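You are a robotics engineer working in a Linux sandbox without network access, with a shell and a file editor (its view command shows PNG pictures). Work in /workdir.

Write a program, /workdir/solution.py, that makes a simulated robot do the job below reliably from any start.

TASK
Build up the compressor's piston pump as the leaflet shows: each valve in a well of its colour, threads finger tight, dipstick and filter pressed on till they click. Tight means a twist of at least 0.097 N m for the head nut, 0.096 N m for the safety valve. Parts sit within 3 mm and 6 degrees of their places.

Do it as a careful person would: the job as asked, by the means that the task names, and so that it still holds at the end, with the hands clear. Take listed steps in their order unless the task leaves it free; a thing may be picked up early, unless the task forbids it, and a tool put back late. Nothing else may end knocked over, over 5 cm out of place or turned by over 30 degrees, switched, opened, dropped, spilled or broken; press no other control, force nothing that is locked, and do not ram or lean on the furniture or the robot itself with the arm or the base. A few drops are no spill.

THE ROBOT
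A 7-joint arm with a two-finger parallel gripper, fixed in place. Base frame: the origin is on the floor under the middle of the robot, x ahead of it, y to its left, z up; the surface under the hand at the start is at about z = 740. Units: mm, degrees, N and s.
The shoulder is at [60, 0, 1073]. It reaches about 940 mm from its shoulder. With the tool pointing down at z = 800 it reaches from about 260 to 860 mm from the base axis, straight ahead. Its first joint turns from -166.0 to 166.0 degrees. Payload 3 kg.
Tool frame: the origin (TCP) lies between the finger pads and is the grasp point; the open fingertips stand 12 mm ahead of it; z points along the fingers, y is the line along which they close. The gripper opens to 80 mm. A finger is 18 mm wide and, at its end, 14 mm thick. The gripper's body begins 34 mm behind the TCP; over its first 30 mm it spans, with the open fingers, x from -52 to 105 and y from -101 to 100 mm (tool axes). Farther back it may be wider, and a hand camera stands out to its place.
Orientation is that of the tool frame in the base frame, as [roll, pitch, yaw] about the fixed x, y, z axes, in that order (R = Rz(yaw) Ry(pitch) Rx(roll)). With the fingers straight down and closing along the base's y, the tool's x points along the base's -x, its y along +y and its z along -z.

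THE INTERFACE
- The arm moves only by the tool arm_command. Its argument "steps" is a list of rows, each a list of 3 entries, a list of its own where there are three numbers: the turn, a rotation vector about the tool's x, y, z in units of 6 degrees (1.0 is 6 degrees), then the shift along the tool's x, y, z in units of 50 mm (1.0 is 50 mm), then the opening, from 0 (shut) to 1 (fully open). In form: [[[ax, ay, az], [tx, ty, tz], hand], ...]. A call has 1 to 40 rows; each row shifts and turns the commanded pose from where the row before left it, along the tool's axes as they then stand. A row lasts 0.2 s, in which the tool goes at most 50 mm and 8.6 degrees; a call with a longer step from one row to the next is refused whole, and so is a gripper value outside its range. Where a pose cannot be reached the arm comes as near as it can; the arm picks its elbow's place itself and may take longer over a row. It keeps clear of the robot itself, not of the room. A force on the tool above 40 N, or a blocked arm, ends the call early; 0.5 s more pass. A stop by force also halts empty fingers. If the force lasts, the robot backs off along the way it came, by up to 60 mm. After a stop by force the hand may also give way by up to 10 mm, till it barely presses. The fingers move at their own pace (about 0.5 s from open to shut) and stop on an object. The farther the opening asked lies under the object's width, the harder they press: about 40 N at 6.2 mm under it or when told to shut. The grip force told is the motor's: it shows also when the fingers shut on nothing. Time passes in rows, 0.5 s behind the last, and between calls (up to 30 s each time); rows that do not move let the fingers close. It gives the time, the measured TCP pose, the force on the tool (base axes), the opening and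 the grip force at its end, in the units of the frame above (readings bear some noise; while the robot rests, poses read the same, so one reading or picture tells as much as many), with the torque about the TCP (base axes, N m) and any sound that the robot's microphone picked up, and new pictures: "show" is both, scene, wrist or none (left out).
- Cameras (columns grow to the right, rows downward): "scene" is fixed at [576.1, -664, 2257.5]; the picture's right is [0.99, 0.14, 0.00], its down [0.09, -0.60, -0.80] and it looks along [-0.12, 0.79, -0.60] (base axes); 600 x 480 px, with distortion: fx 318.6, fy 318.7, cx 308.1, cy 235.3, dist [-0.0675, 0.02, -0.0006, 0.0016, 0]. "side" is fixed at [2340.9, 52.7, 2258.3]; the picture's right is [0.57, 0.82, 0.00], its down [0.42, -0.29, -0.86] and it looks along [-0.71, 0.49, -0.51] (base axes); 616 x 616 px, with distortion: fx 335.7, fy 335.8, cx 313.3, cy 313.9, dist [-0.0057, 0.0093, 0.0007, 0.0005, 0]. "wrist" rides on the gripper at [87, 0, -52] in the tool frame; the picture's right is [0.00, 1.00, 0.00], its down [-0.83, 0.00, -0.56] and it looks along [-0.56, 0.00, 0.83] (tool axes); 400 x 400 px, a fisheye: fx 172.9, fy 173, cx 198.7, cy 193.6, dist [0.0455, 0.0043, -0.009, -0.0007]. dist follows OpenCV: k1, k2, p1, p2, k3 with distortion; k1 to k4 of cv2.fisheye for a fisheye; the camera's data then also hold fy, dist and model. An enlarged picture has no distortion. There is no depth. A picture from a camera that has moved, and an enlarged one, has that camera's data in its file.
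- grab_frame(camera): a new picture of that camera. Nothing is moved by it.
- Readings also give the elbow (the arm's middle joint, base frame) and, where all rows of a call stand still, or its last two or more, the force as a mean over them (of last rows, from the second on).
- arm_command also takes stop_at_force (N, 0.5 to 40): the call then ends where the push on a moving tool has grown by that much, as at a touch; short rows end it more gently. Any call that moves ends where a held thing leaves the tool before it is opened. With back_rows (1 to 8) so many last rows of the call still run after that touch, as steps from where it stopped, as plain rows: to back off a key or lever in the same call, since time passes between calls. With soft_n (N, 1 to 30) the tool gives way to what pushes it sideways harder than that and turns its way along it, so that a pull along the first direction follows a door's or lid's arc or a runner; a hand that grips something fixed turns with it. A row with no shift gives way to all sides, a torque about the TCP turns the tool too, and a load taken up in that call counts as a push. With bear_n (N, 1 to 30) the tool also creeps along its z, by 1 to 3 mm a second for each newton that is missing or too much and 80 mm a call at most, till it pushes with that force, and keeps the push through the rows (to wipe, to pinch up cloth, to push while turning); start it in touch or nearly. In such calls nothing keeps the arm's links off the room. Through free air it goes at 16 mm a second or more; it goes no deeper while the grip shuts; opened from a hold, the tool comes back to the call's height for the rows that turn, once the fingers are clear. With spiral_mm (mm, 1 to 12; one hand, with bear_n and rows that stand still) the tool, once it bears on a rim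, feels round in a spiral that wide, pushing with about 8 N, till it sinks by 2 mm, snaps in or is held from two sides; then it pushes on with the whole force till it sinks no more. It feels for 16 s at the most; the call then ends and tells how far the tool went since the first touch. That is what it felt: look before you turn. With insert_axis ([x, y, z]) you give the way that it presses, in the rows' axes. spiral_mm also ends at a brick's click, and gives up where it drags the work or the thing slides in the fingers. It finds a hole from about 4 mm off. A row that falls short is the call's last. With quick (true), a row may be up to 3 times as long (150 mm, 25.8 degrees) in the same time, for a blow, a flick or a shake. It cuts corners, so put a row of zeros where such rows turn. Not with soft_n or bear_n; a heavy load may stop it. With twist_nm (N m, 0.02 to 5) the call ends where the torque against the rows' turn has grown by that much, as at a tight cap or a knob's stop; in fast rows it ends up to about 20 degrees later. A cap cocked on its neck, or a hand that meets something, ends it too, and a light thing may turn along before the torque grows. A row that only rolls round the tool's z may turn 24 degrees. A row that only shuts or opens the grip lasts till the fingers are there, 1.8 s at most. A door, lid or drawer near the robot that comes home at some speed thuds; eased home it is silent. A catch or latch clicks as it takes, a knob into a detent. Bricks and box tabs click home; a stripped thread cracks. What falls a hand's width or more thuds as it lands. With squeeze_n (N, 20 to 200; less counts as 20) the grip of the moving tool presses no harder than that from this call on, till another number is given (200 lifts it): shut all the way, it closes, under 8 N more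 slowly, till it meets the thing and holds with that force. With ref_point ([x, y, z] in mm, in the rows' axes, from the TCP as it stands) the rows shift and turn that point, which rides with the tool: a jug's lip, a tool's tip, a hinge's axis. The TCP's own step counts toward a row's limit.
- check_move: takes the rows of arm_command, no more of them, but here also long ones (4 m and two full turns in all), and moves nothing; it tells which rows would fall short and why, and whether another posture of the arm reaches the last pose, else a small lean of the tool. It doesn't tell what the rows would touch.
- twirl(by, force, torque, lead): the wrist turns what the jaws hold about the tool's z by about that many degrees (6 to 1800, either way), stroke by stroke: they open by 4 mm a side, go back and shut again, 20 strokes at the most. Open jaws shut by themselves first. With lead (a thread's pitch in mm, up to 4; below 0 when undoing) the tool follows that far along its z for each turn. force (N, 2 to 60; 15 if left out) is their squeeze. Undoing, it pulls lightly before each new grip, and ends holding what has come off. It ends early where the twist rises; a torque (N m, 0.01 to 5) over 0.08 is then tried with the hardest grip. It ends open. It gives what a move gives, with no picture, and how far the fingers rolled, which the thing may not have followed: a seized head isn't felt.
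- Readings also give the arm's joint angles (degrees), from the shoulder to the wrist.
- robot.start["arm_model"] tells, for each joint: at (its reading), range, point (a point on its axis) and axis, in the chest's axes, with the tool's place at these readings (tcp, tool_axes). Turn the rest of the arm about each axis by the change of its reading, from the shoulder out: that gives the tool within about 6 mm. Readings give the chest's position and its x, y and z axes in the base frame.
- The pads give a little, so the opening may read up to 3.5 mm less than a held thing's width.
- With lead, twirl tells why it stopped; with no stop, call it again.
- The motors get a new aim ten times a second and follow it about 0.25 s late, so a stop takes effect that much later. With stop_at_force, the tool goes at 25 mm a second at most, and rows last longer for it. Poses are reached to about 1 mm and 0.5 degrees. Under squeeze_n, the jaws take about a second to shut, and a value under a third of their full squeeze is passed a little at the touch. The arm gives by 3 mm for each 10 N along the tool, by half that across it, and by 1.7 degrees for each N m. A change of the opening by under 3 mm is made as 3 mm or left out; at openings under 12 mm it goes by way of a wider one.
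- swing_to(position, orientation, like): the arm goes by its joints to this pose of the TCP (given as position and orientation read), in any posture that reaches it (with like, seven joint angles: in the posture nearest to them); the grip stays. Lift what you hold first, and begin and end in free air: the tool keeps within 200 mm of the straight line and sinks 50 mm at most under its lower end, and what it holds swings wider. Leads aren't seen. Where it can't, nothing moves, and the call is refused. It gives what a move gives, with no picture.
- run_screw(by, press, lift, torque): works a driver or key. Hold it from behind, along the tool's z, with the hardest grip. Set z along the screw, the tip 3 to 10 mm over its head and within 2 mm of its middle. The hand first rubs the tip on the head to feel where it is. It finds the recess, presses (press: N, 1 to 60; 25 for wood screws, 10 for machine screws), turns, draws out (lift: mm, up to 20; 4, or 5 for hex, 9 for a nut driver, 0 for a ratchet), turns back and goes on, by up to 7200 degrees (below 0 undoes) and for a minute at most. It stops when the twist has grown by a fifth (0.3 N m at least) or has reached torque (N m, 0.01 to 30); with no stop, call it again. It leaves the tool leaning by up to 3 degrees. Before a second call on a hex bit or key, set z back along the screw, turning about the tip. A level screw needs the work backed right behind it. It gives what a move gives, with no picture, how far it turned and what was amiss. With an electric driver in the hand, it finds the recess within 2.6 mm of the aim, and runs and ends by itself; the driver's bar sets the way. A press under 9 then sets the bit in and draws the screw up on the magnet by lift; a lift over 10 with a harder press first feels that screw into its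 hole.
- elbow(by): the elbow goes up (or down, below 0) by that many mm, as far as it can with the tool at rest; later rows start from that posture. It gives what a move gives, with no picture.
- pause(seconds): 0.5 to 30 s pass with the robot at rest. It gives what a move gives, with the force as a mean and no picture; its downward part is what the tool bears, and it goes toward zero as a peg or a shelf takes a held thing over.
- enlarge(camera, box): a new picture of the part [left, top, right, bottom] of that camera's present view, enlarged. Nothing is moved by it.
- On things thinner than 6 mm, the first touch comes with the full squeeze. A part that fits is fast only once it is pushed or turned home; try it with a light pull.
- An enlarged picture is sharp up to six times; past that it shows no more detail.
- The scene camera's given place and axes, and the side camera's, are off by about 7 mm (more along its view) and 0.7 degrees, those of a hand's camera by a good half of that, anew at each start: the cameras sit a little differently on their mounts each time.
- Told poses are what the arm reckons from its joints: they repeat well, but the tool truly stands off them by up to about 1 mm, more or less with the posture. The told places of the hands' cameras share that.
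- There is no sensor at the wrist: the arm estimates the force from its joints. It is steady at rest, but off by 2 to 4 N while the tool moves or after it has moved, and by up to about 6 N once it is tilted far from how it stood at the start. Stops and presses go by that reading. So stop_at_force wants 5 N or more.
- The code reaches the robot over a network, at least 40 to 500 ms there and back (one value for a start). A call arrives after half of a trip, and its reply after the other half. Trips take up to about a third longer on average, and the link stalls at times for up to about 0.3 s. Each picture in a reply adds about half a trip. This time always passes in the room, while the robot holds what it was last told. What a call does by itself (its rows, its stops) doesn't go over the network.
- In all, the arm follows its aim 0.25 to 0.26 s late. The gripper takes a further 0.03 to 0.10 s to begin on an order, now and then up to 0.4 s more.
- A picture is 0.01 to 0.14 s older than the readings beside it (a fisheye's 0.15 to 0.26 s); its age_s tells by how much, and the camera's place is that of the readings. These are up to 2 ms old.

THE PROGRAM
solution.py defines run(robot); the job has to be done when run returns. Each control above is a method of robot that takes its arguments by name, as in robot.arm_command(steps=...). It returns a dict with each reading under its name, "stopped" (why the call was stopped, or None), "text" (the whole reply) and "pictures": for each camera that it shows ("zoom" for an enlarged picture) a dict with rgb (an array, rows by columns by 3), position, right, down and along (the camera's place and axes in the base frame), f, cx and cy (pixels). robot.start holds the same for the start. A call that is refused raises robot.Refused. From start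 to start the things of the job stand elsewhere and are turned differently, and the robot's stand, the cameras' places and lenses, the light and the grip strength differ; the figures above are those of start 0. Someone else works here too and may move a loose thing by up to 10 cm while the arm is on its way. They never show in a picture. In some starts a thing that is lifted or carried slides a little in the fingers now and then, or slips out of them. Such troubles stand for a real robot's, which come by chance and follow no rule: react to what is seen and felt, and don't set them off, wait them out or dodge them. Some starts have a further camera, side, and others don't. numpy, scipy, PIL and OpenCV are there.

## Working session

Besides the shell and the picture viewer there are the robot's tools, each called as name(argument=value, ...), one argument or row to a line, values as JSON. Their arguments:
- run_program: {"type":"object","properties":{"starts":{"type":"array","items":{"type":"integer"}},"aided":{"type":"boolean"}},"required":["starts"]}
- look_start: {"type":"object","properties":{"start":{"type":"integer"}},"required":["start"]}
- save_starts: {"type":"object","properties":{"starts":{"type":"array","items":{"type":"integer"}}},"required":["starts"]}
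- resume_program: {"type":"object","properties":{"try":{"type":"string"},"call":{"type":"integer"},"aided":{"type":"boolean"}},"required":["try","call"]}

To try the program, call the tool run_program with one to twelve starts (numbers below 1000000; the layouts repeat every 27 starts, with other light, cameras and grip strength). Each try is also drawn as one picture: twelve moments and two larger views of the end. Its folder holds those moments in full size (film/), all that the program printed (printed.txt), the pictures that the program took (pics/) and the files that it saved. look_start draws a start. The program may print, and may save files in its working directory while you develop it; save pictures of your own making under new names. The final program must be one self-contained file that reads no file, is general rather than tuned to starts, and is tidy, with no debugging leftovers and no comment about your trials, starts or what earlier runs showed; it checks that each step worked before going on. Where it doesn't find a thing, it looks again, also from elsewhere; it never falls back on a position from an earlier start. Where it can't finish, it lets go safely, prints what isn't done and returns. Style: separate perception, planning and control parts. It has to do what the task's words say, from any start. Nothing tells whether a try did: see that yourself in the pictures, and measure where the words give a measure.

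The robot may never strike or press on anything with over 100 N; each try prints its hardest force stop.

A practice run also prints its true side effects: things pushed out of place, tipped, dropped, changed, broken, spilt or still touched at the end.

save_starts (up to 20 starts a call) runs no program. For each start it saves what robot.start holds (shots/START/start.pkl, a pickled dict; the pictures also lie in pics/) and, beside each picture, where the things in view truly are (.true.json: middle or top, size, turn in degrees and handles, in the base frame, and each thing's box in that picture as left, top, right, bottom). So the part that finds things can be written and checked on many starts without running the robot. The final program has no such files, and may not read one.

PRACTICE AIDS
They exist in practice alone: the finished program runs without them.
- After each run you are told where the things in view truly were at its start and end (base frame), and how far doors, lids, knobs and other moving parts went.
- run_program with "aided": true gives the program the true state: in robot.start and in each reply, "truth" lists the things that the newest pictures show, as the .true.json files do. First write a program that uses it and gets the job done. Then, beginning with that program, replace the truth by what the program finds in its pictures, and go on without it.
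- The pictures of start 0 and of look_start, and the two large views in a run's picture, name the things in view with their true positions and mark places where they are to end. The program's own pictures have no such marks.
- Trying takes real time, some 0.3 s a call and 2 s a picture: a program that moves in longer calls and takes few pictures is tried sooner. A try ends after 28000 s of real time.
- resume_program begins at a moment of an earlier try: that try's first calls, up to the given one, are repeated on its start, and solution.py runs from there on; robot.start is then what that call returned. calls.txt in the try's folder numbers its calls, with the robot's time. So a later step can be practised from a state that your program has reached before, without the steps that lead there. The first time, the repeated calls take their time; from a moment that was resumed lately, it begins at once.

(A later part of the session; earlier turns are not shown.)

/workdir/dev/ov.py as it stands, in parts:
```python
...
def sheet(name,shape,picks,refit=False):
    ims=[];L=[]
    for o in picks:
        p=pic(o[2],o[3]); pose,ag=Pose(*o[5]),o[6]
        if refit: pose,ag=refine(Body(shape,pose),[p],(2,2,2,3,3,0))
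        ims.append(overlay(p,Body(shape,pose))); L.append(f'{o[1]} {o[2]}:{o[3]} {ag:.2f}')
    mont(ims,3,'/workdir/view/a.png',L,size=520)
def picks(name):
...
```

```bash
cd /workdir && cat src/h_hand.py src/i_job.py
```

```text
class Hand:
    """Takes parts, and lays, presses or screws them into their seats."""

    TRIES = [(0, 0), (0, 0), (0.7, 0), (-0.7, 0), (0, 0.7), (0, -0.7)]
    PITCH = 1.25
    HARDEST_PUSH = 32.0
    FINGER_TIGHT = 45.0  # the squeeze with which threads are turned

    def __init__(self, arm, eye, scene, planner):
        self.arm, self.eye, self.scene, self.planner = arm, eye, scene, planner
        self.part = self.grasp = self.held = None
        self.goal = None  # the pose that the hand has last gone for

    def take(self, part, plan, squeeze):
        """Looks at a part from close by, grips it and lifts it."""
        arm, grasp = self.arm, plan.grasp
        part.pose, self.grasp = plan.source, grasp
        self.goal = grasp.at(part)
        arm.rise()
        arm.opening_aim = min(grasp.opening, FULL_OPENING)
        arm.travel(self.goal.shifted(48 * Z))
        picture = self.eye.look(part.corners(), 12)
        pose, agreement = part.measure([picture], 4, 6, self.scene.bodies(part))
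        if agreement < 0.42:
            raise Missing("it is not where it was")
        part.pose = pose
        tool = grasp.at(part)
        if part.check_ends([picture]) or self.planner.rate(tool, grasp.opening, part, least=0.3) is None:
            raise Trouble("it has to be taken another way")
        self.reach_for(offset(tool, 0.7 * arm.lag(picture.tool)))
        arm.set_opening(0, squeeze)
        self.part, self.held = part, grasp.hold(part)
        if not arm.holds(grasp.width):
            raise Missing("the fingers did not get it")
        self.scene.replace(UNSEEN)
        arm.move(arm.aim.shifted(12 * Z), step=6)
        self.look_at_held(1.0)

    def reach_for(self, aim):
        """Brings the open fingers down round a part, and notes what they meet on the way."""
        arm = self.arm
        is_thin = self.grasp.floor == 0  # the fingertips then feel their way to what it lies on
        if arm.follow([aim.shifted(35 * Z), aim.shifted(3 * is_thin * Z)], step=4, rest=2, stop_at_force=10):
            if arm.pose.p[2] > aim.p[2] + 2.5:
                tips = arm.pose @ dots([0], np.array([-1, 1]) * (arm.opening / 2 + 7), FINGERTIP)
                self.scene.fixtures += [Body(UNSEEN, Pose(tip)) for tip in tips]
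                raise Lost("something is in the way of the fingers")
        elif is_thin:
            arm.follow([aim.shifted(-5 * Z)], step=0.5, rest=1, stop_at_force=6)
            arm.follow([arm.aim.shifted(-1.2 * Z)], rest=1)

    def carry(self, target):
        """Takes the held part, at a moderate pace, to somewhere over a pose."""
        goal = target @ self.held.inverse()
        way = self.planner.carrying(self.arm.aim, goal, self.part, self.held, self.grasp.width)
        if way and self.arm.can_follow(way[1:]):
            self.arm.move(*way[1:], step=20, degrees=8.5)
        else:
            self.arm.travel(goal.shifted(45 * Z))

    def look_at_held(self, reach):
        """Measures how the part sits between the fingers. Returns the tool's pose."""
        part, others = self.part, self.scene.bodies(self.part)
        if not self.arm.holds(self.grasp.width):
            raise Lost("it slipped out of the fingers")
        picture = self.eye.look(Body(part.shape, self.arm.pose @ self.held).corners(), 8)
        turns = (0, 30) if part.kind.period == 60 else (0,)
        guesses = [Body(part.shape, picture.tool @ self.held @ Pose.level((0, 0, 0), spin)) for spin in turns]
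        for reach in (reach, 2.5, 5):
            spread = np.array([min(3 * reach, 10), 0.5, min(5 * reach, 14), 1, 5 * reach, 1])
            pose, agreement = max((locate(guess, [picture], spread, others, picture.tool) for guess in guesses),
                                  key=lambda fit: fit[1])
            if agreement > 0.5:
                self.held = picture.tool.inverse() @ pose
                return picture.tool
        raise Trouble("it cannot be made out between the fingers")

    def look_at_host(self):
        """How far the pump's top layer shows to be off its known place, with the arm as it stands."""
        host = [self.scene.pump, *[part for part in self.scene.fitted if part.kind.period == 360]][-1]
        top = self.scene.pump.pose @ dots((-66, 66), (-28, 28), host.pose.p[2] - self.scene.pump.pose.p[2] + 20)
        picture = self.eye.look(top, 4)
        others = [*self.scene.bodies(self.part), Body(self.part.shape, picture.tool @ self.held)]
        others.remove(host)
        pose, agreement = refine(host, [picture], (1, 1, 1, 0, 0, 0.5), others)
        tag('host', off=pose.p - host.pose.p, agreement=agreement)
        return (pose.p - host.pose.p) * (1, 1, 0) * (agreement > 0.6 and apart(pose.p, host.pose.p) < 2.5)

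    def line_up(self, target, entry):
        """Brings the held part just over its entry. Returns the aim that takes it to the target."""
        lags = []
        for height, reach in ((10, 1.0), (4, 0.4)):
            aim = offset(target @ self.held.inverse(), np.mean(lags or [np.zeros(6)], axis=0))
            self.arm.follow([aim.shifted((entry + height) * Z)], step=5, rest=2, stop_at_force=12)
            lags.append(self.arm.lag(self.look_at_held(reach)))
        return offset(target @ self.held.inverse(), np.mean(lags, axis=0))

    def height_over(self, target):
        return (self.arm.pose @ self.held).p[2] - target.p[2]

    def insert(self, step, target):
        """Lowers the held part into its seat, and tries again a little aside where it catches."""
        arm, entry, rest = self.arm, step.entry, step.rest
        self.goal = target.shifted(rest * Z) @ self.held.inverse()
        self.carry(target.shifted((entry + 10) * Z))
        if entry < 15:
            target = target.shifted(self.look_at_host())
        for x, y in self.TRIES:
            aim = self.line_up(target.shifted((x, y, 0)), entry)
            if not self.planner.rate(target.shifted(rest * Z) @ self.held.inverse(), self.grasp.width, self.part, -1.5):
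                raise Trouble("it has slid too far in the fingers")
            arm.sounds = ""
            if not arm.follow([aim.shifted(max(rest, entry - 4) * Z)], step=1, rest=1, stop_at_force=8):
                arm.follow([aim.shifted(rest * Z)], step=2.5 if entry > 20 else 1, rest=2,
                           stop_at_force=14 if step.finish == "press" else 8)
            self.look_at_held(0.6)
            if self.height_over(target) < rest + step.sinks and apart((arm.pose @ self.held).p, target.p) < 2.5:
                return
            arm.move(arm.aim.shifted((entry + 30 - self.height_over(target)) * Z), step=8)
        raise Trouble("it does not go into its seat")

    def is_caught(self, step, seat):
        """Draws the held part out of its seat if it is in there. Returns whether it would not come."""
        arm = self.arm
        return (np.linalg.norm((arm.pose @ self.held).p - seat.p) < step.entry + 2
                and arm.follow([arm.aim.shifted(15 * Z)], step=3, rest=1, stop_at_force=25))

    def open(self, width, squeeze=200):
        self.part = None
        self.arm.set_opening(width, squeeze)

    def let_go(self, gap):
        self.open(self.grasp.width + 2 * gap)
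        self.arm.move(self.arm.aim.shifted(55 * Z), step=12)

    def set_down(self, target):
        """Brings the held part to a pose on the bench, or just over it, and lets go."""
        tool = target @ self.held.inverse()
        self.carry(target)
        self.arm.follow([tool.shifted(6 * Z)], step=5, rest=1, stop_at_force=10)
        self.arm.follow([tool], step=2, rest=2, stop_at_force=8)
        self.part.pose = target
        self.let_go(5.5)

    def set_down_here(self):
        """Lowers the held part till it touches whatever is under it, and lets go."""
        height = Body(self.part.shape, self.arm.pose @ self.held).bottom - self.scene.level
        self.arm.follow([self.arm.pose.shifted(-height * Z)], step=5, rest=1, stop_at_force=8)
        self.let_go(5.5)

    def nudge(self, nudge):
        """Moves a part along with the fingers together."""
        arm, self.goal = self.arm, nudge.tool
        arm.rise()
        self.open(2)
        arm.travel(nudge.tool.shifted(25 * Z))
        arm.follow([nudge.tool.shifted(-8 * nudge.bears * Z)], step=1.5, rest=1, stop_at_force=6)
        if nudge.bears:
            arm.follow([arm.aim.shifted(-3.5 * Z)], step=1, rest=1)
        arm.follow([arm.aim.shifted(nudge.shift)], step=3, rest=1, stop_at_force=25 if nudge.bears else 14)
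        self.scene.replace(UNSEEN)
        arm.move(arm.aim.shifted(3 * Z - 3 * unit(nudge.shift)), arm.aim.shifted(30 * Z), step=10)

    def press(self, target):
        """Pushes the held part down ever harder till it clicks."""
        arm, start = self.arm, self.arm.aim
        for depth in np.arange(1.5, 26, 1.5):
            if arm.has_heard_a_click or arm.force[2] > self.HARDEST_PUSH:
                break
            if arm.follow([start.shifted(-depth * Z)]):
                break
        arm.follow([Pose(np.r_[start.p[:2], arm.pose.p[2]], start.R)], step=5, rest=2)
        tag('press', clicked=arm.has_heard_a_click, depth=depth)
        if not arm.has_heard_a_click:
            self.look_at_held(1.0)
            if self.height_over(target) > 0.8:
                raise Trouble("it does not click home")

    def screw(self, step, target, height):
        """Turns a part down its thread from this height, stroke by stroke, and then tightens it."""
        arm, wide = self.arm, step.fitting[0].width + 2 * step.gap
        first, span = self.planner.stroke(step, target) or (None, 0)
        if first is None:
            raise OutOfReach("there is no room to turn it")
        is_poised = self.part is not None and arm.aim.angle_to(first) < 6
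        lag = arm.lag(arm.pose) * (1, 1, 0, 1, 1, 0) * is_poised

        def at(angle, turned):
            lift = max(0.0, height - SCREW_LIFT - self.PITCH * turned / 360)
            return offset(first.nudged([0, 0, -lift, 0, 0, angle]), lag)

        if is_poised:
            pivot = Pose(target.p)
            arm.follow([pivot @ Pose.level(-0.4 * k * Z, -20 * k) @ pivot.inverse() @ arm.aim
                        for k in (1, 2, 3)], rest=1)
            self.open(wide, self.FINGER_TIGHT)
            arm.move(at(0, 0), degrees=ROLL)
        else:
            if self.part:
                self.let_go(step.gap)
            arm.rise()
            self.open(wide, self.FINGER_TIGHT)
            arm.travel(at(0, 0).shifted(25 * Z))
            arm.follow([at(0, 0)], step=4, rest=2, stop_at_force=10)
        for turned in range(span, int(360 * step.turns * height / step.rest) + 1, span):
            arm.stroke(at(span, turned), span, wide)
        twists = [0.0]
        while min(twists[-2:]) < step.twist and len(twists) < 20:
            twists.append(self.tighten([at(angle, np.inf) for angle in range(0, 61, 15)], step))
            tag('tight', twist=twists[-1])
        arm.move(arm.aim.shifted(55 * Z), step=12)
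        if min(twists[-2:]) < step.twist:
            raise Trouble("it does not get tight")

    def tighten(self, poses, step):
        """Rolls the shut fingers through these poses. Returns the twist that the hexagon bore, in N m.

        A hexagon that stays behind forces the jaws apart, and its corners then have a known lever.
        """
        arm, width, widths, grips = self.arm, step.fitting[0].width, [], []
        arm.opening_aim = 0
        for pose in poses:
            arm.follow([pose], degrees=ROLL, rest=2)
            widths.append(arm.opening)
            grips.append(arm.reply["finger_force"])
        arm.set_opening(width + 2 * step.gap, self.FINGER_TIGHT)
        arm.move(poses[0], degrees=ROLL)
        lever = 0.7 * width / np.sqrt(3)
        return lever * min(grips[1:]) / 1000 if np.ptp(widths[1:]) > 0.06 * width else 0.0


# ======================================================================================
# The job
# ======================================================================================

class Job:
    """Goes through the leaflet's steps, and checks each before the next."""

    ROUNDS = 30

    def __init__(self, robot):
        self.scene, self.arm = Scene(), Arm(robot)
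        self.eye, self.planner = Eye(robot, self.arm), Planner(self.arm.kinematics, self.scene)
        self.scout = Scout(self.arm, self.eye, self.scene, self.planner)
        self.hand = Hand(self.arm, self.eye, self.scene, self.planner)
        self.steps = leaflet_steps()
        self.part = None  # the part that is being worked on
        self.missed = None  # the kinds that have to be searched for, and where to begin

    def run(self):
        self.scout.find_pump()
        self.scout.search(BENCH_KINDS)
        for part, step in self.planner.awkward(self.steps):
            self.persist(step, functools.partial(self.clear_out, part, part.middle))
        valve_steps = [step for step in self.steps if step.kind.shape is VALVE]
        while self.steps:
            for step in valve_steps if self.steps[0].kind is MINT_KIND else ():
                self.review(step)
            self.persist(self.steps[0], self.fit)
            self.steps.pop(0)

    def review(self, step):
        """Checks a part once more before it is covered, and fits it anew if it has left its seat."""
        part = min(self.scene.fitted, key=lambda part: np.linalg.norm(part.pose.p - self.seat_of(step).p))
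        self.scene.fitted.remove(part)
        self.scene.loose.append(part)
        self.steps.insert(0, step)
        self.persist(step, self.fit)
        self.steps.pop(0)

    def persist(self, step, action):
        """Repeats an action for a step till it says that it is done, and mends what goes wrong."""
        self.planner.letdowns.clear()
        for _ in range(self.ROUNDS):
            self.hand.goal = None
            try:
                if self.hand.part:
                    self.put_down(step)
                elif self.missed:
                    self.scout.search(*self.missed, self.levels(step))
                    self.missed = None
                elif action(step):
                    return
            except Trouble as trouble:
                print(f"The {step.kind.name}: {trouble}.")
                if self.hand.goal and type(trouble) is not Lost:
                    self.planner.letdowns.append(self.hand.goal)
                if isinstance(trouble, Missing):
                    self.scout.misses.append(self.part)
                if isinstance(trouble, Lost) and self.part in self.scene.loose:
                    self.lose()
        raise Unfinished(f"the {step.kind.name} could not be fitted")

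    def lose(self):
        """Gives up the present part's place, and has it searched for where it was last."""
        arm, hand = self.arm, self.hand
        self.scene.forget(self.part)
        self.missed = ([self.part.kind], arm.pose.p if hand.part else self.part.middle)
        if arm.opening_aim == 0:
            hand.open(max(hand.grasp.width, arm.opening) + 6)

    def seat_of(self, step):
        return self.scene.pump.pose @ Pose(step.seat)

    def levels(self, step):
        """The heights on the pump at which a step's part may come to lie."""
        tops = [part.pose.p[2] + 2 * part.shape.solids[0].half[2]
                for part in self.scene.fitted if part.kind.period == 360]
        deck = self.scene.pump.pose.p[2]
        levels = [self.seat_of(step).p[2] + step.kind.shape.low[2] + 3, max([deck, *tops]),
                  deck + STUD_TOP, deck + SHELF, deck + OIL_HOLE[2]]
        return [level for k, level in enumerate(levels) if all(abs(level - other) > 8 for other in levels[:k])]

    def clear_out(self, part, place, step):
        """Moves a part from its place to a better one while the pump is still low, if that can be done."""
        plan = part in self.scene.loose and apart(part.middle, place) < 10 and self.planner.moving(part, step)
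        if plan:
            self.part = part
            self.hand.take(part, plan, step.squeeze)
        return not plan

    def put_down(self, step):
        hand, part, seat = self.hand, self.hand.part, self.seat_of(step)
        if hand.is_caught(step, seat):
            part.pose = seat.shifted(step.rest * Z)
            hand.let_go(step.gap)
            return
        target = self.planner.placing(part, hand.held, hand.grasp.opening, step, seat)
        if target is None:
            raise Unfinished(f"there is no place to put the {part.kind.name} down")
        hand.set_down(target)
        if rests_so(part.kind, target, self.scene.level):
            part.pose = target.shifted((self.scene.level - part.bottom) * Z)
        else:
            self.lose()

    def fit(self, step):
        """Takes a step's part a stage further. Returns whether it then sits as it should."""
        hand, seat = self.hand, self.seat_of(step)
        if not self.scene.of_kind(step.kind):
            self.scene.strayed.add(step.kind)
            self.scout.search([step.kind])
        parts = sorted(self.scene.of_kind(step.kind), key=lambda part: abs(radius_of(part.pose.p) - 550))
        if not parts:
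            raise Unfinished(f"no {step.kind.name} was found")
        self.part = min(parts, key=lambda part: step.height_in(seat, part.pose))
        height = step.height_in(seat, self.part.pose)
        if step.finish == "screw" and height < step.rest + 2:
            self.screw(step, seat, min(height, step.rest))
        elif step.finish != "lay" or height > SEATED:
            self.part, plan = self.choose(parts, step, seat)
            if plan is None:
                self.draw_clear()
                return False
            hand.take(self.part, plan, step.squeeze)
            if plan.target is None:
                return False
            _, target = self.planner.seating(step, seat, self.part, plan.grasp.width, hand.held)
            self.seat(step, target or plan.target)
        if not self.scout.inspect(self.part, step, seat) and step.finish == "lay":
            raise Lost("it cannot be made out in its place")
        if step.height_in(seat, self.part.pose) > SEATED:
            raise Trouble("it does not sit in its place")
        self.scene.loose.remove(self.part)
        self.scene.fitted.append(self.part)
        return True

    def choose(self, parts, step, seat):
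        """One of these parts and a plan for it, if possible one that takes it straight to its seat.

        One that lies on top of the pump comes first, since it is in the others' way.
        """
        parts = [part for part in parts if part.middle[2] > self.scene.pump.pose.p[2]] or parts
        for planning in (functools.partial(self.planner.fitting, seat=seat), self.planner.moving):
            for part in parts:
                plan = planning(part, step)
                if plan:
                    return part, plan
        return parts[0], None

    def draw_clear(self):
        nudge = self.planner.nudging(self.part)
        if nudge is None:
            self.planner.letdowns.clear()
            self.scene.replace(UNSEEN)
            raise Missing("the hand cannot get at it")
        self.hand.nudge(nudge)
        self.planner.letdowns.append(nudge.tool)
        self.part.pose = self.part.pose.shifted(0.7 * nudge.shift)
        self.lose()

    def seat(self, step, target):
        """Brings the held part into its seat, finishes it as its step says, and lets go."""
        self.hand.insert(step, target)
        self.part.pose = target
        if step.finish == "screw":
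            self.screw(step, target, step.rest)
            return
        if step.finish == "press":
            self.hand.press(target)
        self.hand.let_go(step.gap)

    def screw(self, step, target, height):
        self.part.pose = target
        try:
            self.hand.screw(step, target, height)
        except Trouble as trouble:
            self.hand.open(step.fitting[0].width + 2 * step.gap)
            is_there = self.scout.look_round_seat(self.part, step)
            raise (Trouble if is_there else Lost)(str(trouble)) from None

    def stand_down(self):
        """Puts down what the hand may hold, and leaves it high over the bench."""
        hand = self.hand
        for action in (lambda: hand.part and self.put_down(self.steps[0]),
                       lambda: hand.part and hand.set_down_here(), self.arm.rise):
            try:
                action()
            except (Trouble, Unfinished) as trouble:
                print(f"While standing down: {trouble}.")


def run(robot):
    job = Job(robot)
    try:
        job.run()
    except (Trouble, Unfinished, robot.Refused) as trouble:
        print(f"Stopped: {trouble}.")
        print("Not done:", ", ".join(step.kind.name for step in job.steps))
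    job.stand_down()
```

```bash
cd /workdir && cat > dev/ms.py <<'E'
import sys,glob,cv2,numpy as np,json
d=sys.argv[1]; a,b=int(sys.argv[2]),int(sys.argv[3]); W=int(sys.argv[4]) if len(sys.argv)>4 else 320; C=int(sys.argv[5]) if len(sys.argv)>5 else 4
F=[f for f in sorted(glob.glob(f'/workdir/runs/{d}/pics/*.png')) if a<=int(f.split('/')[-1].split('_')[0])<=b]
T=[]
for f in F:
    im=cv2.imread(f); s=W/max(im.shape[:2]); im=cv2.resize(im,None,fx=s,fy=s,interpolation=cv2.INTER_AREA)
    t=np.zeros((W,W,3),np.uint8); t[:im.shape[0],:im.shape[1]]=im[:W,:W]
    cv2.putText(t,f.split('/')[-1][:-4],(3,14),0,.5,(0,255,255),1); T.append(t)
while len(T)%C: T.append(np.zeros((W,W,3),np.uint8))
cv2.imwrite('/workdir/view/a.png',np.vstack([np.hstack(T[i:i+C]) for i in range(0,len(T),C)])); print(len(F))
E
python dev/ms.py 059_start236 612 656 400 4; cat runs/059_start236/pics/612_zoom.json | head -c 900
```

```text
15
{"position": [361.2, 582.2, 1017.0], "right": [0.7038, -0.7104, 0.0016], "down": [-0.589, -0.5824, 0.5603], "along": [-0.3972, -0.3952, -0.8283], "f": 1208.2, "cx": 213.6, "cy": 143.1, "age_s": 0.196}
```

View /workdir/view/a.png

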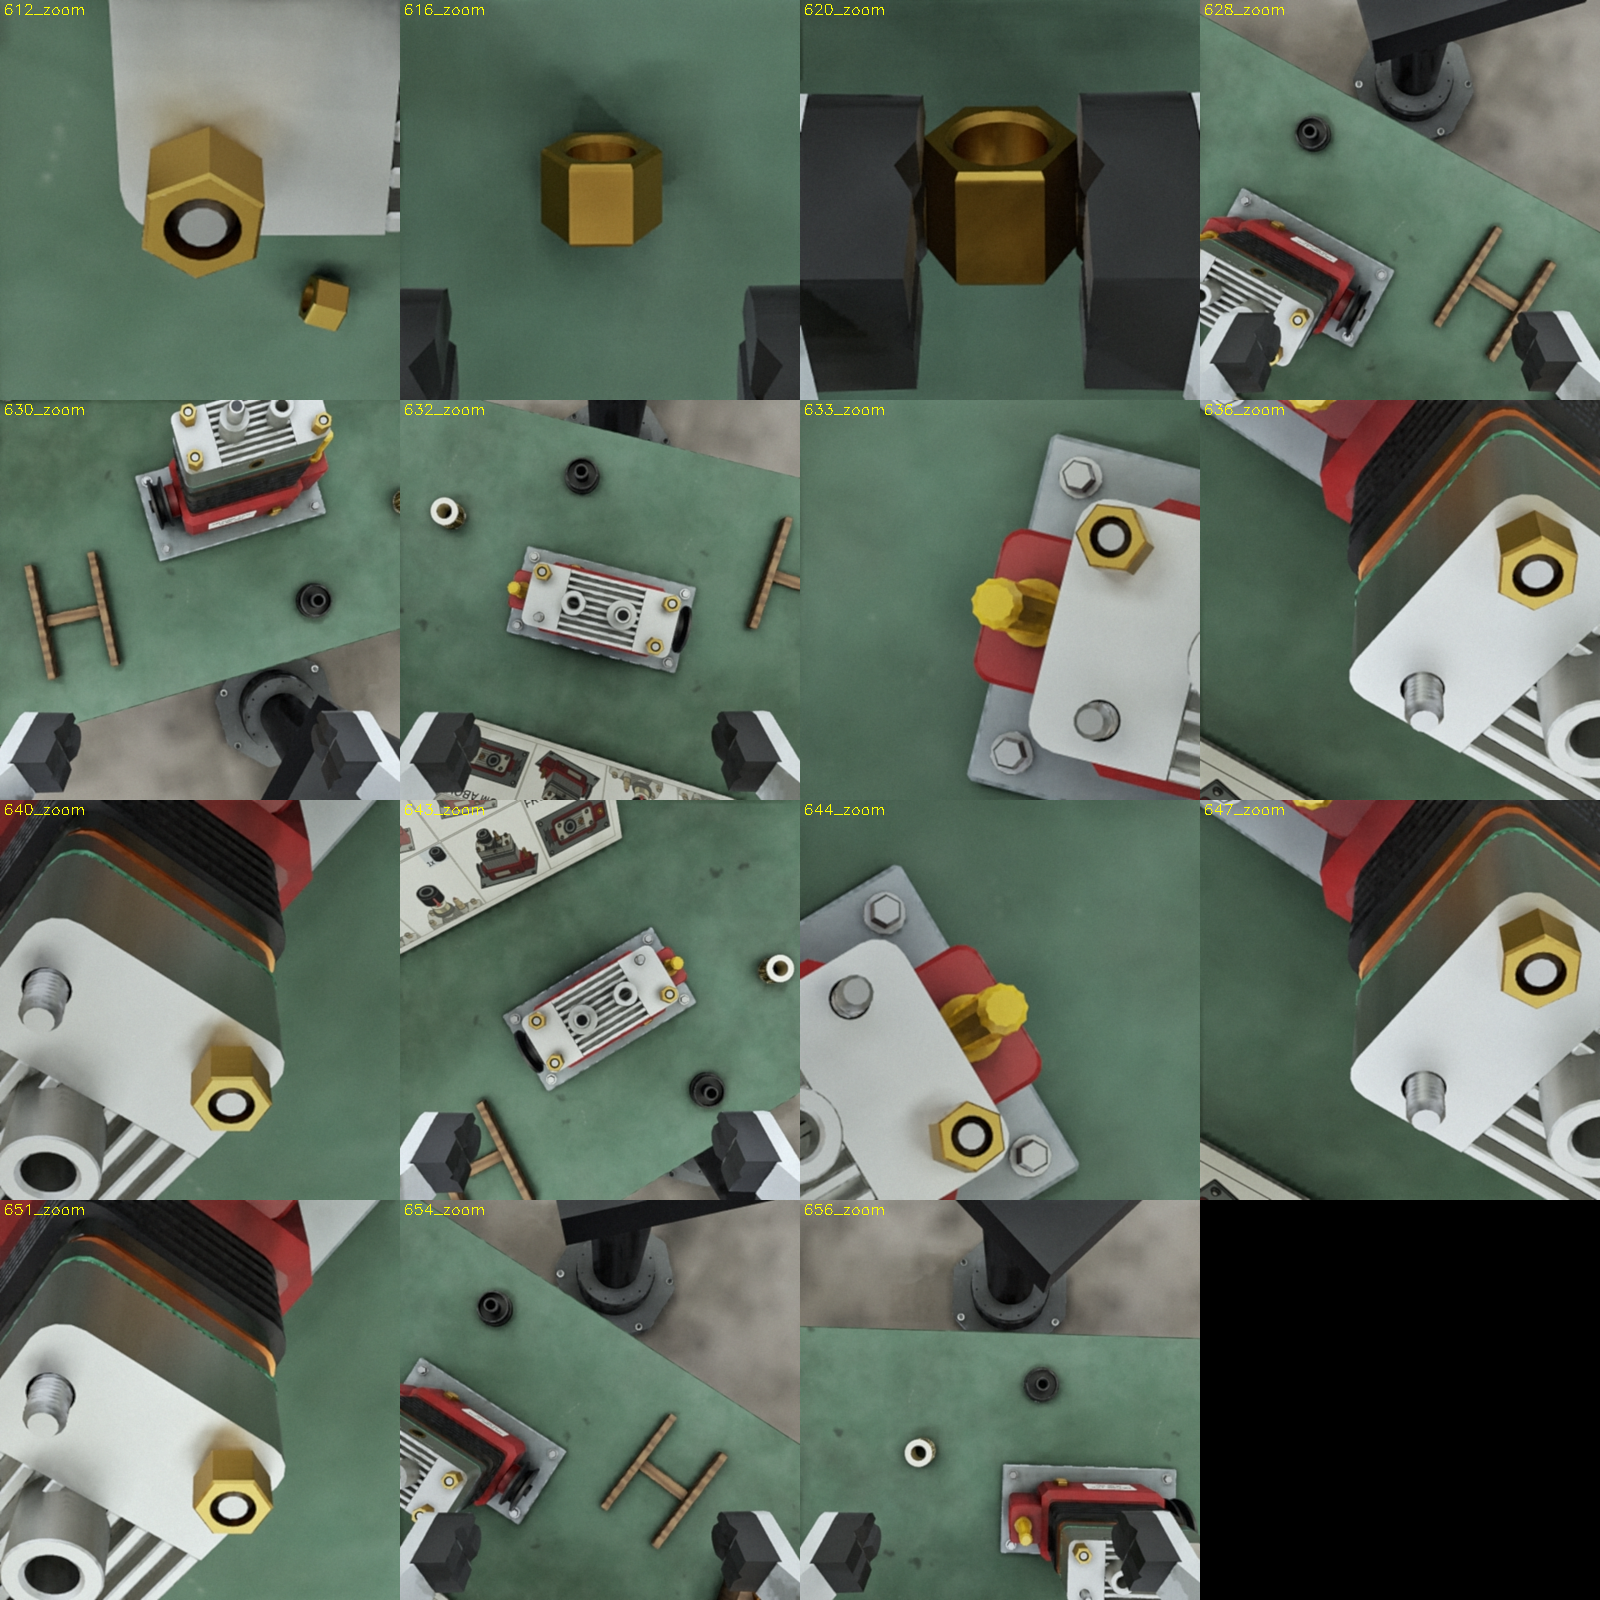

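```bash
cd /workdir && cat dev/tr.py | head -60; sed -n 1,114p src/c_models.py
```

```text
from lib import *
import json
def truths(log):
    T=[]
    for e in log:
        for o in e.get('reply',{}).get('truth') or []:
            T=[t for t in T if t['name']!=o['name'] or (o['name'] in('head nut','intake valve','delivery valve') and np.linalg.norm(np.subtract(t['centre'],o['centre']))>8)]+[o]
    return T
def layout(s):
    d=f'/workdir/runs/009_start{s}' if s<9 else f'/workdir/runs/026_start{s}'
    return truths(pickle.load(open(d+'/log.pkl','rb')))
if __name__=='__main__':
    T=layout(9)
    seen=set()
    for t in T:
        if t['name'] not in seen: print({k:v for k,v in t.items() if k not in('box','boxes')}); seen.add(t['name'])
    for s in range(21): 
        T=layout(s); print(s,len(T),[ (np.round(t['centre']).tolist(),t['yaw']) for t in T if 'leaf' in t['name']],[ (np.round(t['centre']).tolist(),t['yaw']) for t in T if 'pump' in t['name'] and 'dip' not in t['name']])


# ======================================================================================
# Models: the hand, the pump and its parts
# ======================================================================================

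SHOULDER = np.array([60.0, 0.0, 1073.0])
FINGERTIP = 12.0  # how far the fingertips stand ahead of the TCP
FULL_OPENING = 80.0
PALM = [Solid((-13, -97, -34), (13, 97, -37)), Solid((-17, -101, -37), (17, 101, -44)),
        Solid((-20, -102, -44), (20, 102, -64)),
        Solid((-25, -100, -64), (25, 100, -90)), Solid((-31, -98, -90), (31, 104, -116)),
        Solid((-52, -17, -45), (-20, 17, -84)), Solid((-38, -88, -116), (38, 100, -150)),
        post(46, -230, -116)]
LENS = np.array([87.0, 0.0, -52.0])
CAMERA = [Body(Shape([block(25, 26, -12.5, 12.5)]), Pose((92.5, 0, -68), turn(-34 * Y))),
          Body(Shape([block(60, 10, -5, 5)]), Pose((54, 0, -85), turn(-20 * Y)))]
# In the wrist's frame z is the axis of the sixth joint, and x points along the forearm.
WRIST_SKIN = np.vstack([post(50, -46, 128).skin(8), Solid((0, -35, 55), (170, 35, 122)).skin(10),
                        post(56, 120, 330).skin(12)[:, ::-1]])


def hand_shape(opening):
    """The hand in the tool's frame. Its edges are those of the dark pads on the light fingers."""
    solids, edges = [], []
    for side in (1, -1):
        def across(y):
            return side * (opening / 2 + y)
        solids += [Solid((-9, across(0), -6), (9, across(14), FINGERTIP)),
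                   Solid((-10, across(8.5), -15), (10, across(20), -6)),
                   Solid((-10.5, across(12), -34), (10.5, across(26), -15))]
        for start, end, look in (((8.75, across(9.37), -5), (8.75, across(9.37), 9), DARK),
                                 ((-6.7, across(8.2), -6), (5.7, across(8.2), -6), DARK),
                                 ((8.75, across(8.4), -6), (8.75, across(2), -6), EITHER),
                                 ((-8.8, across(1), -6), (-8.8, across(7.4), -6), EITHER),
                                 ((8.75, across(13), 9.05), (8.75, across(1), 9.05), EITHER)):
            edges.append(segment(*(start, end)[::side], look, spacing=0.8))
    return Shape(solids + PALM, edges)


@functools.lru_cache
def hand_skin(opening):
    """Points all over the hand and its camera, in the tool's frame."""
    return np.vstack([solid.skin(7 if solid in PALM else 3) for solid in hand_shape(opening).solids]
                     + [body.pose @ body.shape.skin(4) for body in CAMERA])


# The pump's frame: the origin is the middle of the deck, x points at the dipstick's hole.
# A part's frame has the pump's axes when it is fitted, and its origin in its underside.
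DECK_HEIGHT = 112.0
SHELF = -47.0  # the top of the crankcase
STUDS = [(56.0, -19.0), (-51.0, 19.0), (-56.0, -19.0), (51.0, 19.0)]
STUD_TOP = 48.8
OIL_HOLE = (97.3, 0.0, -56.7)
WELLS = [(x, y) for y in (12.5, -12.5) for x in (20.0, -20.0)]
BOSS, SPIGOT = 24.0, -17.0


def slab(height, edges, solids=()):
    """One of the layers that go over the four studs."""
    holes = [ring(4.3, height, DARK, x, y) for x, y in STUDS]
    if height > 5:
        edges = [*edges, rectangle(132.2, 56.3, 0, cut=9), *[ring(4.3, 0, EITHER, x, y) for x, y in STUDS]]
    return Shape([block(132, 56, 0, height), *solids],
                 [rectangle(132.2, 56.3, height, cut=9), *holes, *edges])


def turned(posts, edges, solids=()):
    """A part made of posts, given as radius, bottom and top, one upon the other."""
    posts = [post(*sizes) for sizes in posts]
    return Shape([*posts, *solids], edges, flanks=posts)


PUMP = Shape(
    [block(132, 56, -8, -0.7), block(138, 66, SHELF, -8), block(150, 87.5, -105.5, SHELF),
     block(245, 125, -DECK_HEIGHT, -105.5), block(38, 46, -105.5, OIL_HOLE[2], x=94),
     block(34, 60, -105.5, -56, x=-92), block(34, 44, -105.5, -42, x=-92),
     block(21, 10, -105.5, -73, 45, -44),
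     *[post(8, -105.5, -100, x, y) for x in (-108, 108) for y in (-49, 49)],
     *[post(4, 0, STUD_TOP - 1.3, x, y) for x, y in STUDS]],
    [rectangle(132.2, 56.3, -0.7, cut=10), ring(5.9, OIL_HOLE[2], DARK, x=OIL_HOLE[0]),
     *[ring(17.9, -0.7, DARK, x) for x in (-20, 20)],
     *[ring(2.7, STUD_TOP, EITHER, x, y) for x, y in STUDS]])
COPPER_GASKET = slab(1.5, [ring(17.7, 1.5, EITHER, x) for x in (-20, 20)])
HEAD_GASKET = slab(1.5, [rectangle(67.5, 22.3, 1.5, EITHER, 2, y=y) for y in (-12.7, 12.7)])
VALVE_PLATE = slab(10, [*[ring(11, 10, DARK, x, y) for x, y in WELLS],
                        *[rectangle(9.8, 11.8, 10, EITHER, 1, 1.9 * x, y) for x, y in WELLS]])
HEAD = slab(26, [ring(9.8, 39.2, EITHER, BOSS), ring(5.15, 39.2, DARK, BOSS),
                 ring(4.25, 54.2, DARK, SPIGOT), ring(5.7, 54.2, EITHER, SPIGOT)],
            [post(10, 26, 39.2, BOSS), post(12, 26, 41.5, SPIGOT), post(7, 41.5, 53.5, SPIGOT)])
VALVE = turned([(10, 0, 5.8), (8.5, 5.8, 13.5)],
               [ring(9.15, 0), ring(10, 0.3), ring(10, 5.8), ring(8.5, 5.8), ring(8.5, 13.5), ring(2.65, 15.05)])
NUT_BODY = Hexagon(13, 0, 10, 0.47)
NUT_OUTSIDE = Shape([NUT_BODY], [NUT_BODY.edges])
NUT = Shape([NUT_BODY], [NUT_BODY.edges, ring(4.3, 10), ring(5, 0)])  # its underside is countersunk
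SAFETY_VALVE = turned([(6.45, 22, 37.8), (3.4, 37.8, 43.5)],
                      [hexagon(17, 10), hexagon(17, 21.8), ridges(17, 11, 21), ring(6.45, 37.8),
                       ring(3.3, 44)], [post(5, 0, 10), post(8.5, 10, 21.8)])
DIPSTICK = turned([(1.85, -35, -11), (5.15, -7.5, 0), (10, 0, 4.1), (7, 4.1, 38)],
                  [ring(1, -35.8), ring(3, -10.8), ring(10, 0), ring(10, 4.1), ring(7, 38), ring(5.1, 40)])
FILTER_BASE = Shape([post(25, 0, 4.3), post(21.9, 4.3, 10.8), post(9.9, 4.3, 16.8), post(9, 16.8, 17.8)],
                    [ring(25, 0), ring(25, 4.35), ring(22, 11.1),
                     ring(9, 17.85, BRIGHT), ring(7.3, 17.85, DARK), ring(7.2, 0)])
ELEMENT = turned([(18, 0, 22)], [ring(18, 0), ring(18, 22, BRIGHT), ring(10.65, 22, DARK), ring(10.65, 0)])
COVER = turned([(24.95, 0, 23.7)],
               [ring(24.95, 0), ring(23, 0), ring(24.95, 23.7), ring(24, 26.7),
                ring(16, 28.35, BRIGHT), ring(11.9, 28.35, DARK)],
               [post(23.8, 23.7, 26.7), post(15.8, 26.7, 28.2)])
BLOCK = Shape([block(48, 116, 0, 40, y=30)], [rectangle(47, 115, z, cut=4, y=30) for z in (0, 40)])
UNSEEN = Shape([post(2, -60, 1)])  # something that a fingertip has met
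GASKET_REST = Shape([block(14, 96, -14, -0.5, x) for x in (-43, 43)])
LEAFLET = Shape([*[Solid((-218, low / 2 - 5, low), (218, 200, high))
                   for low, high in itertools.pairwise([0, 7, 14, 22, 32, *range(44, 265, 22)])],
                 block(1500, 20, 0, 450, y=200)])  # with the bench's backboard behind it
```

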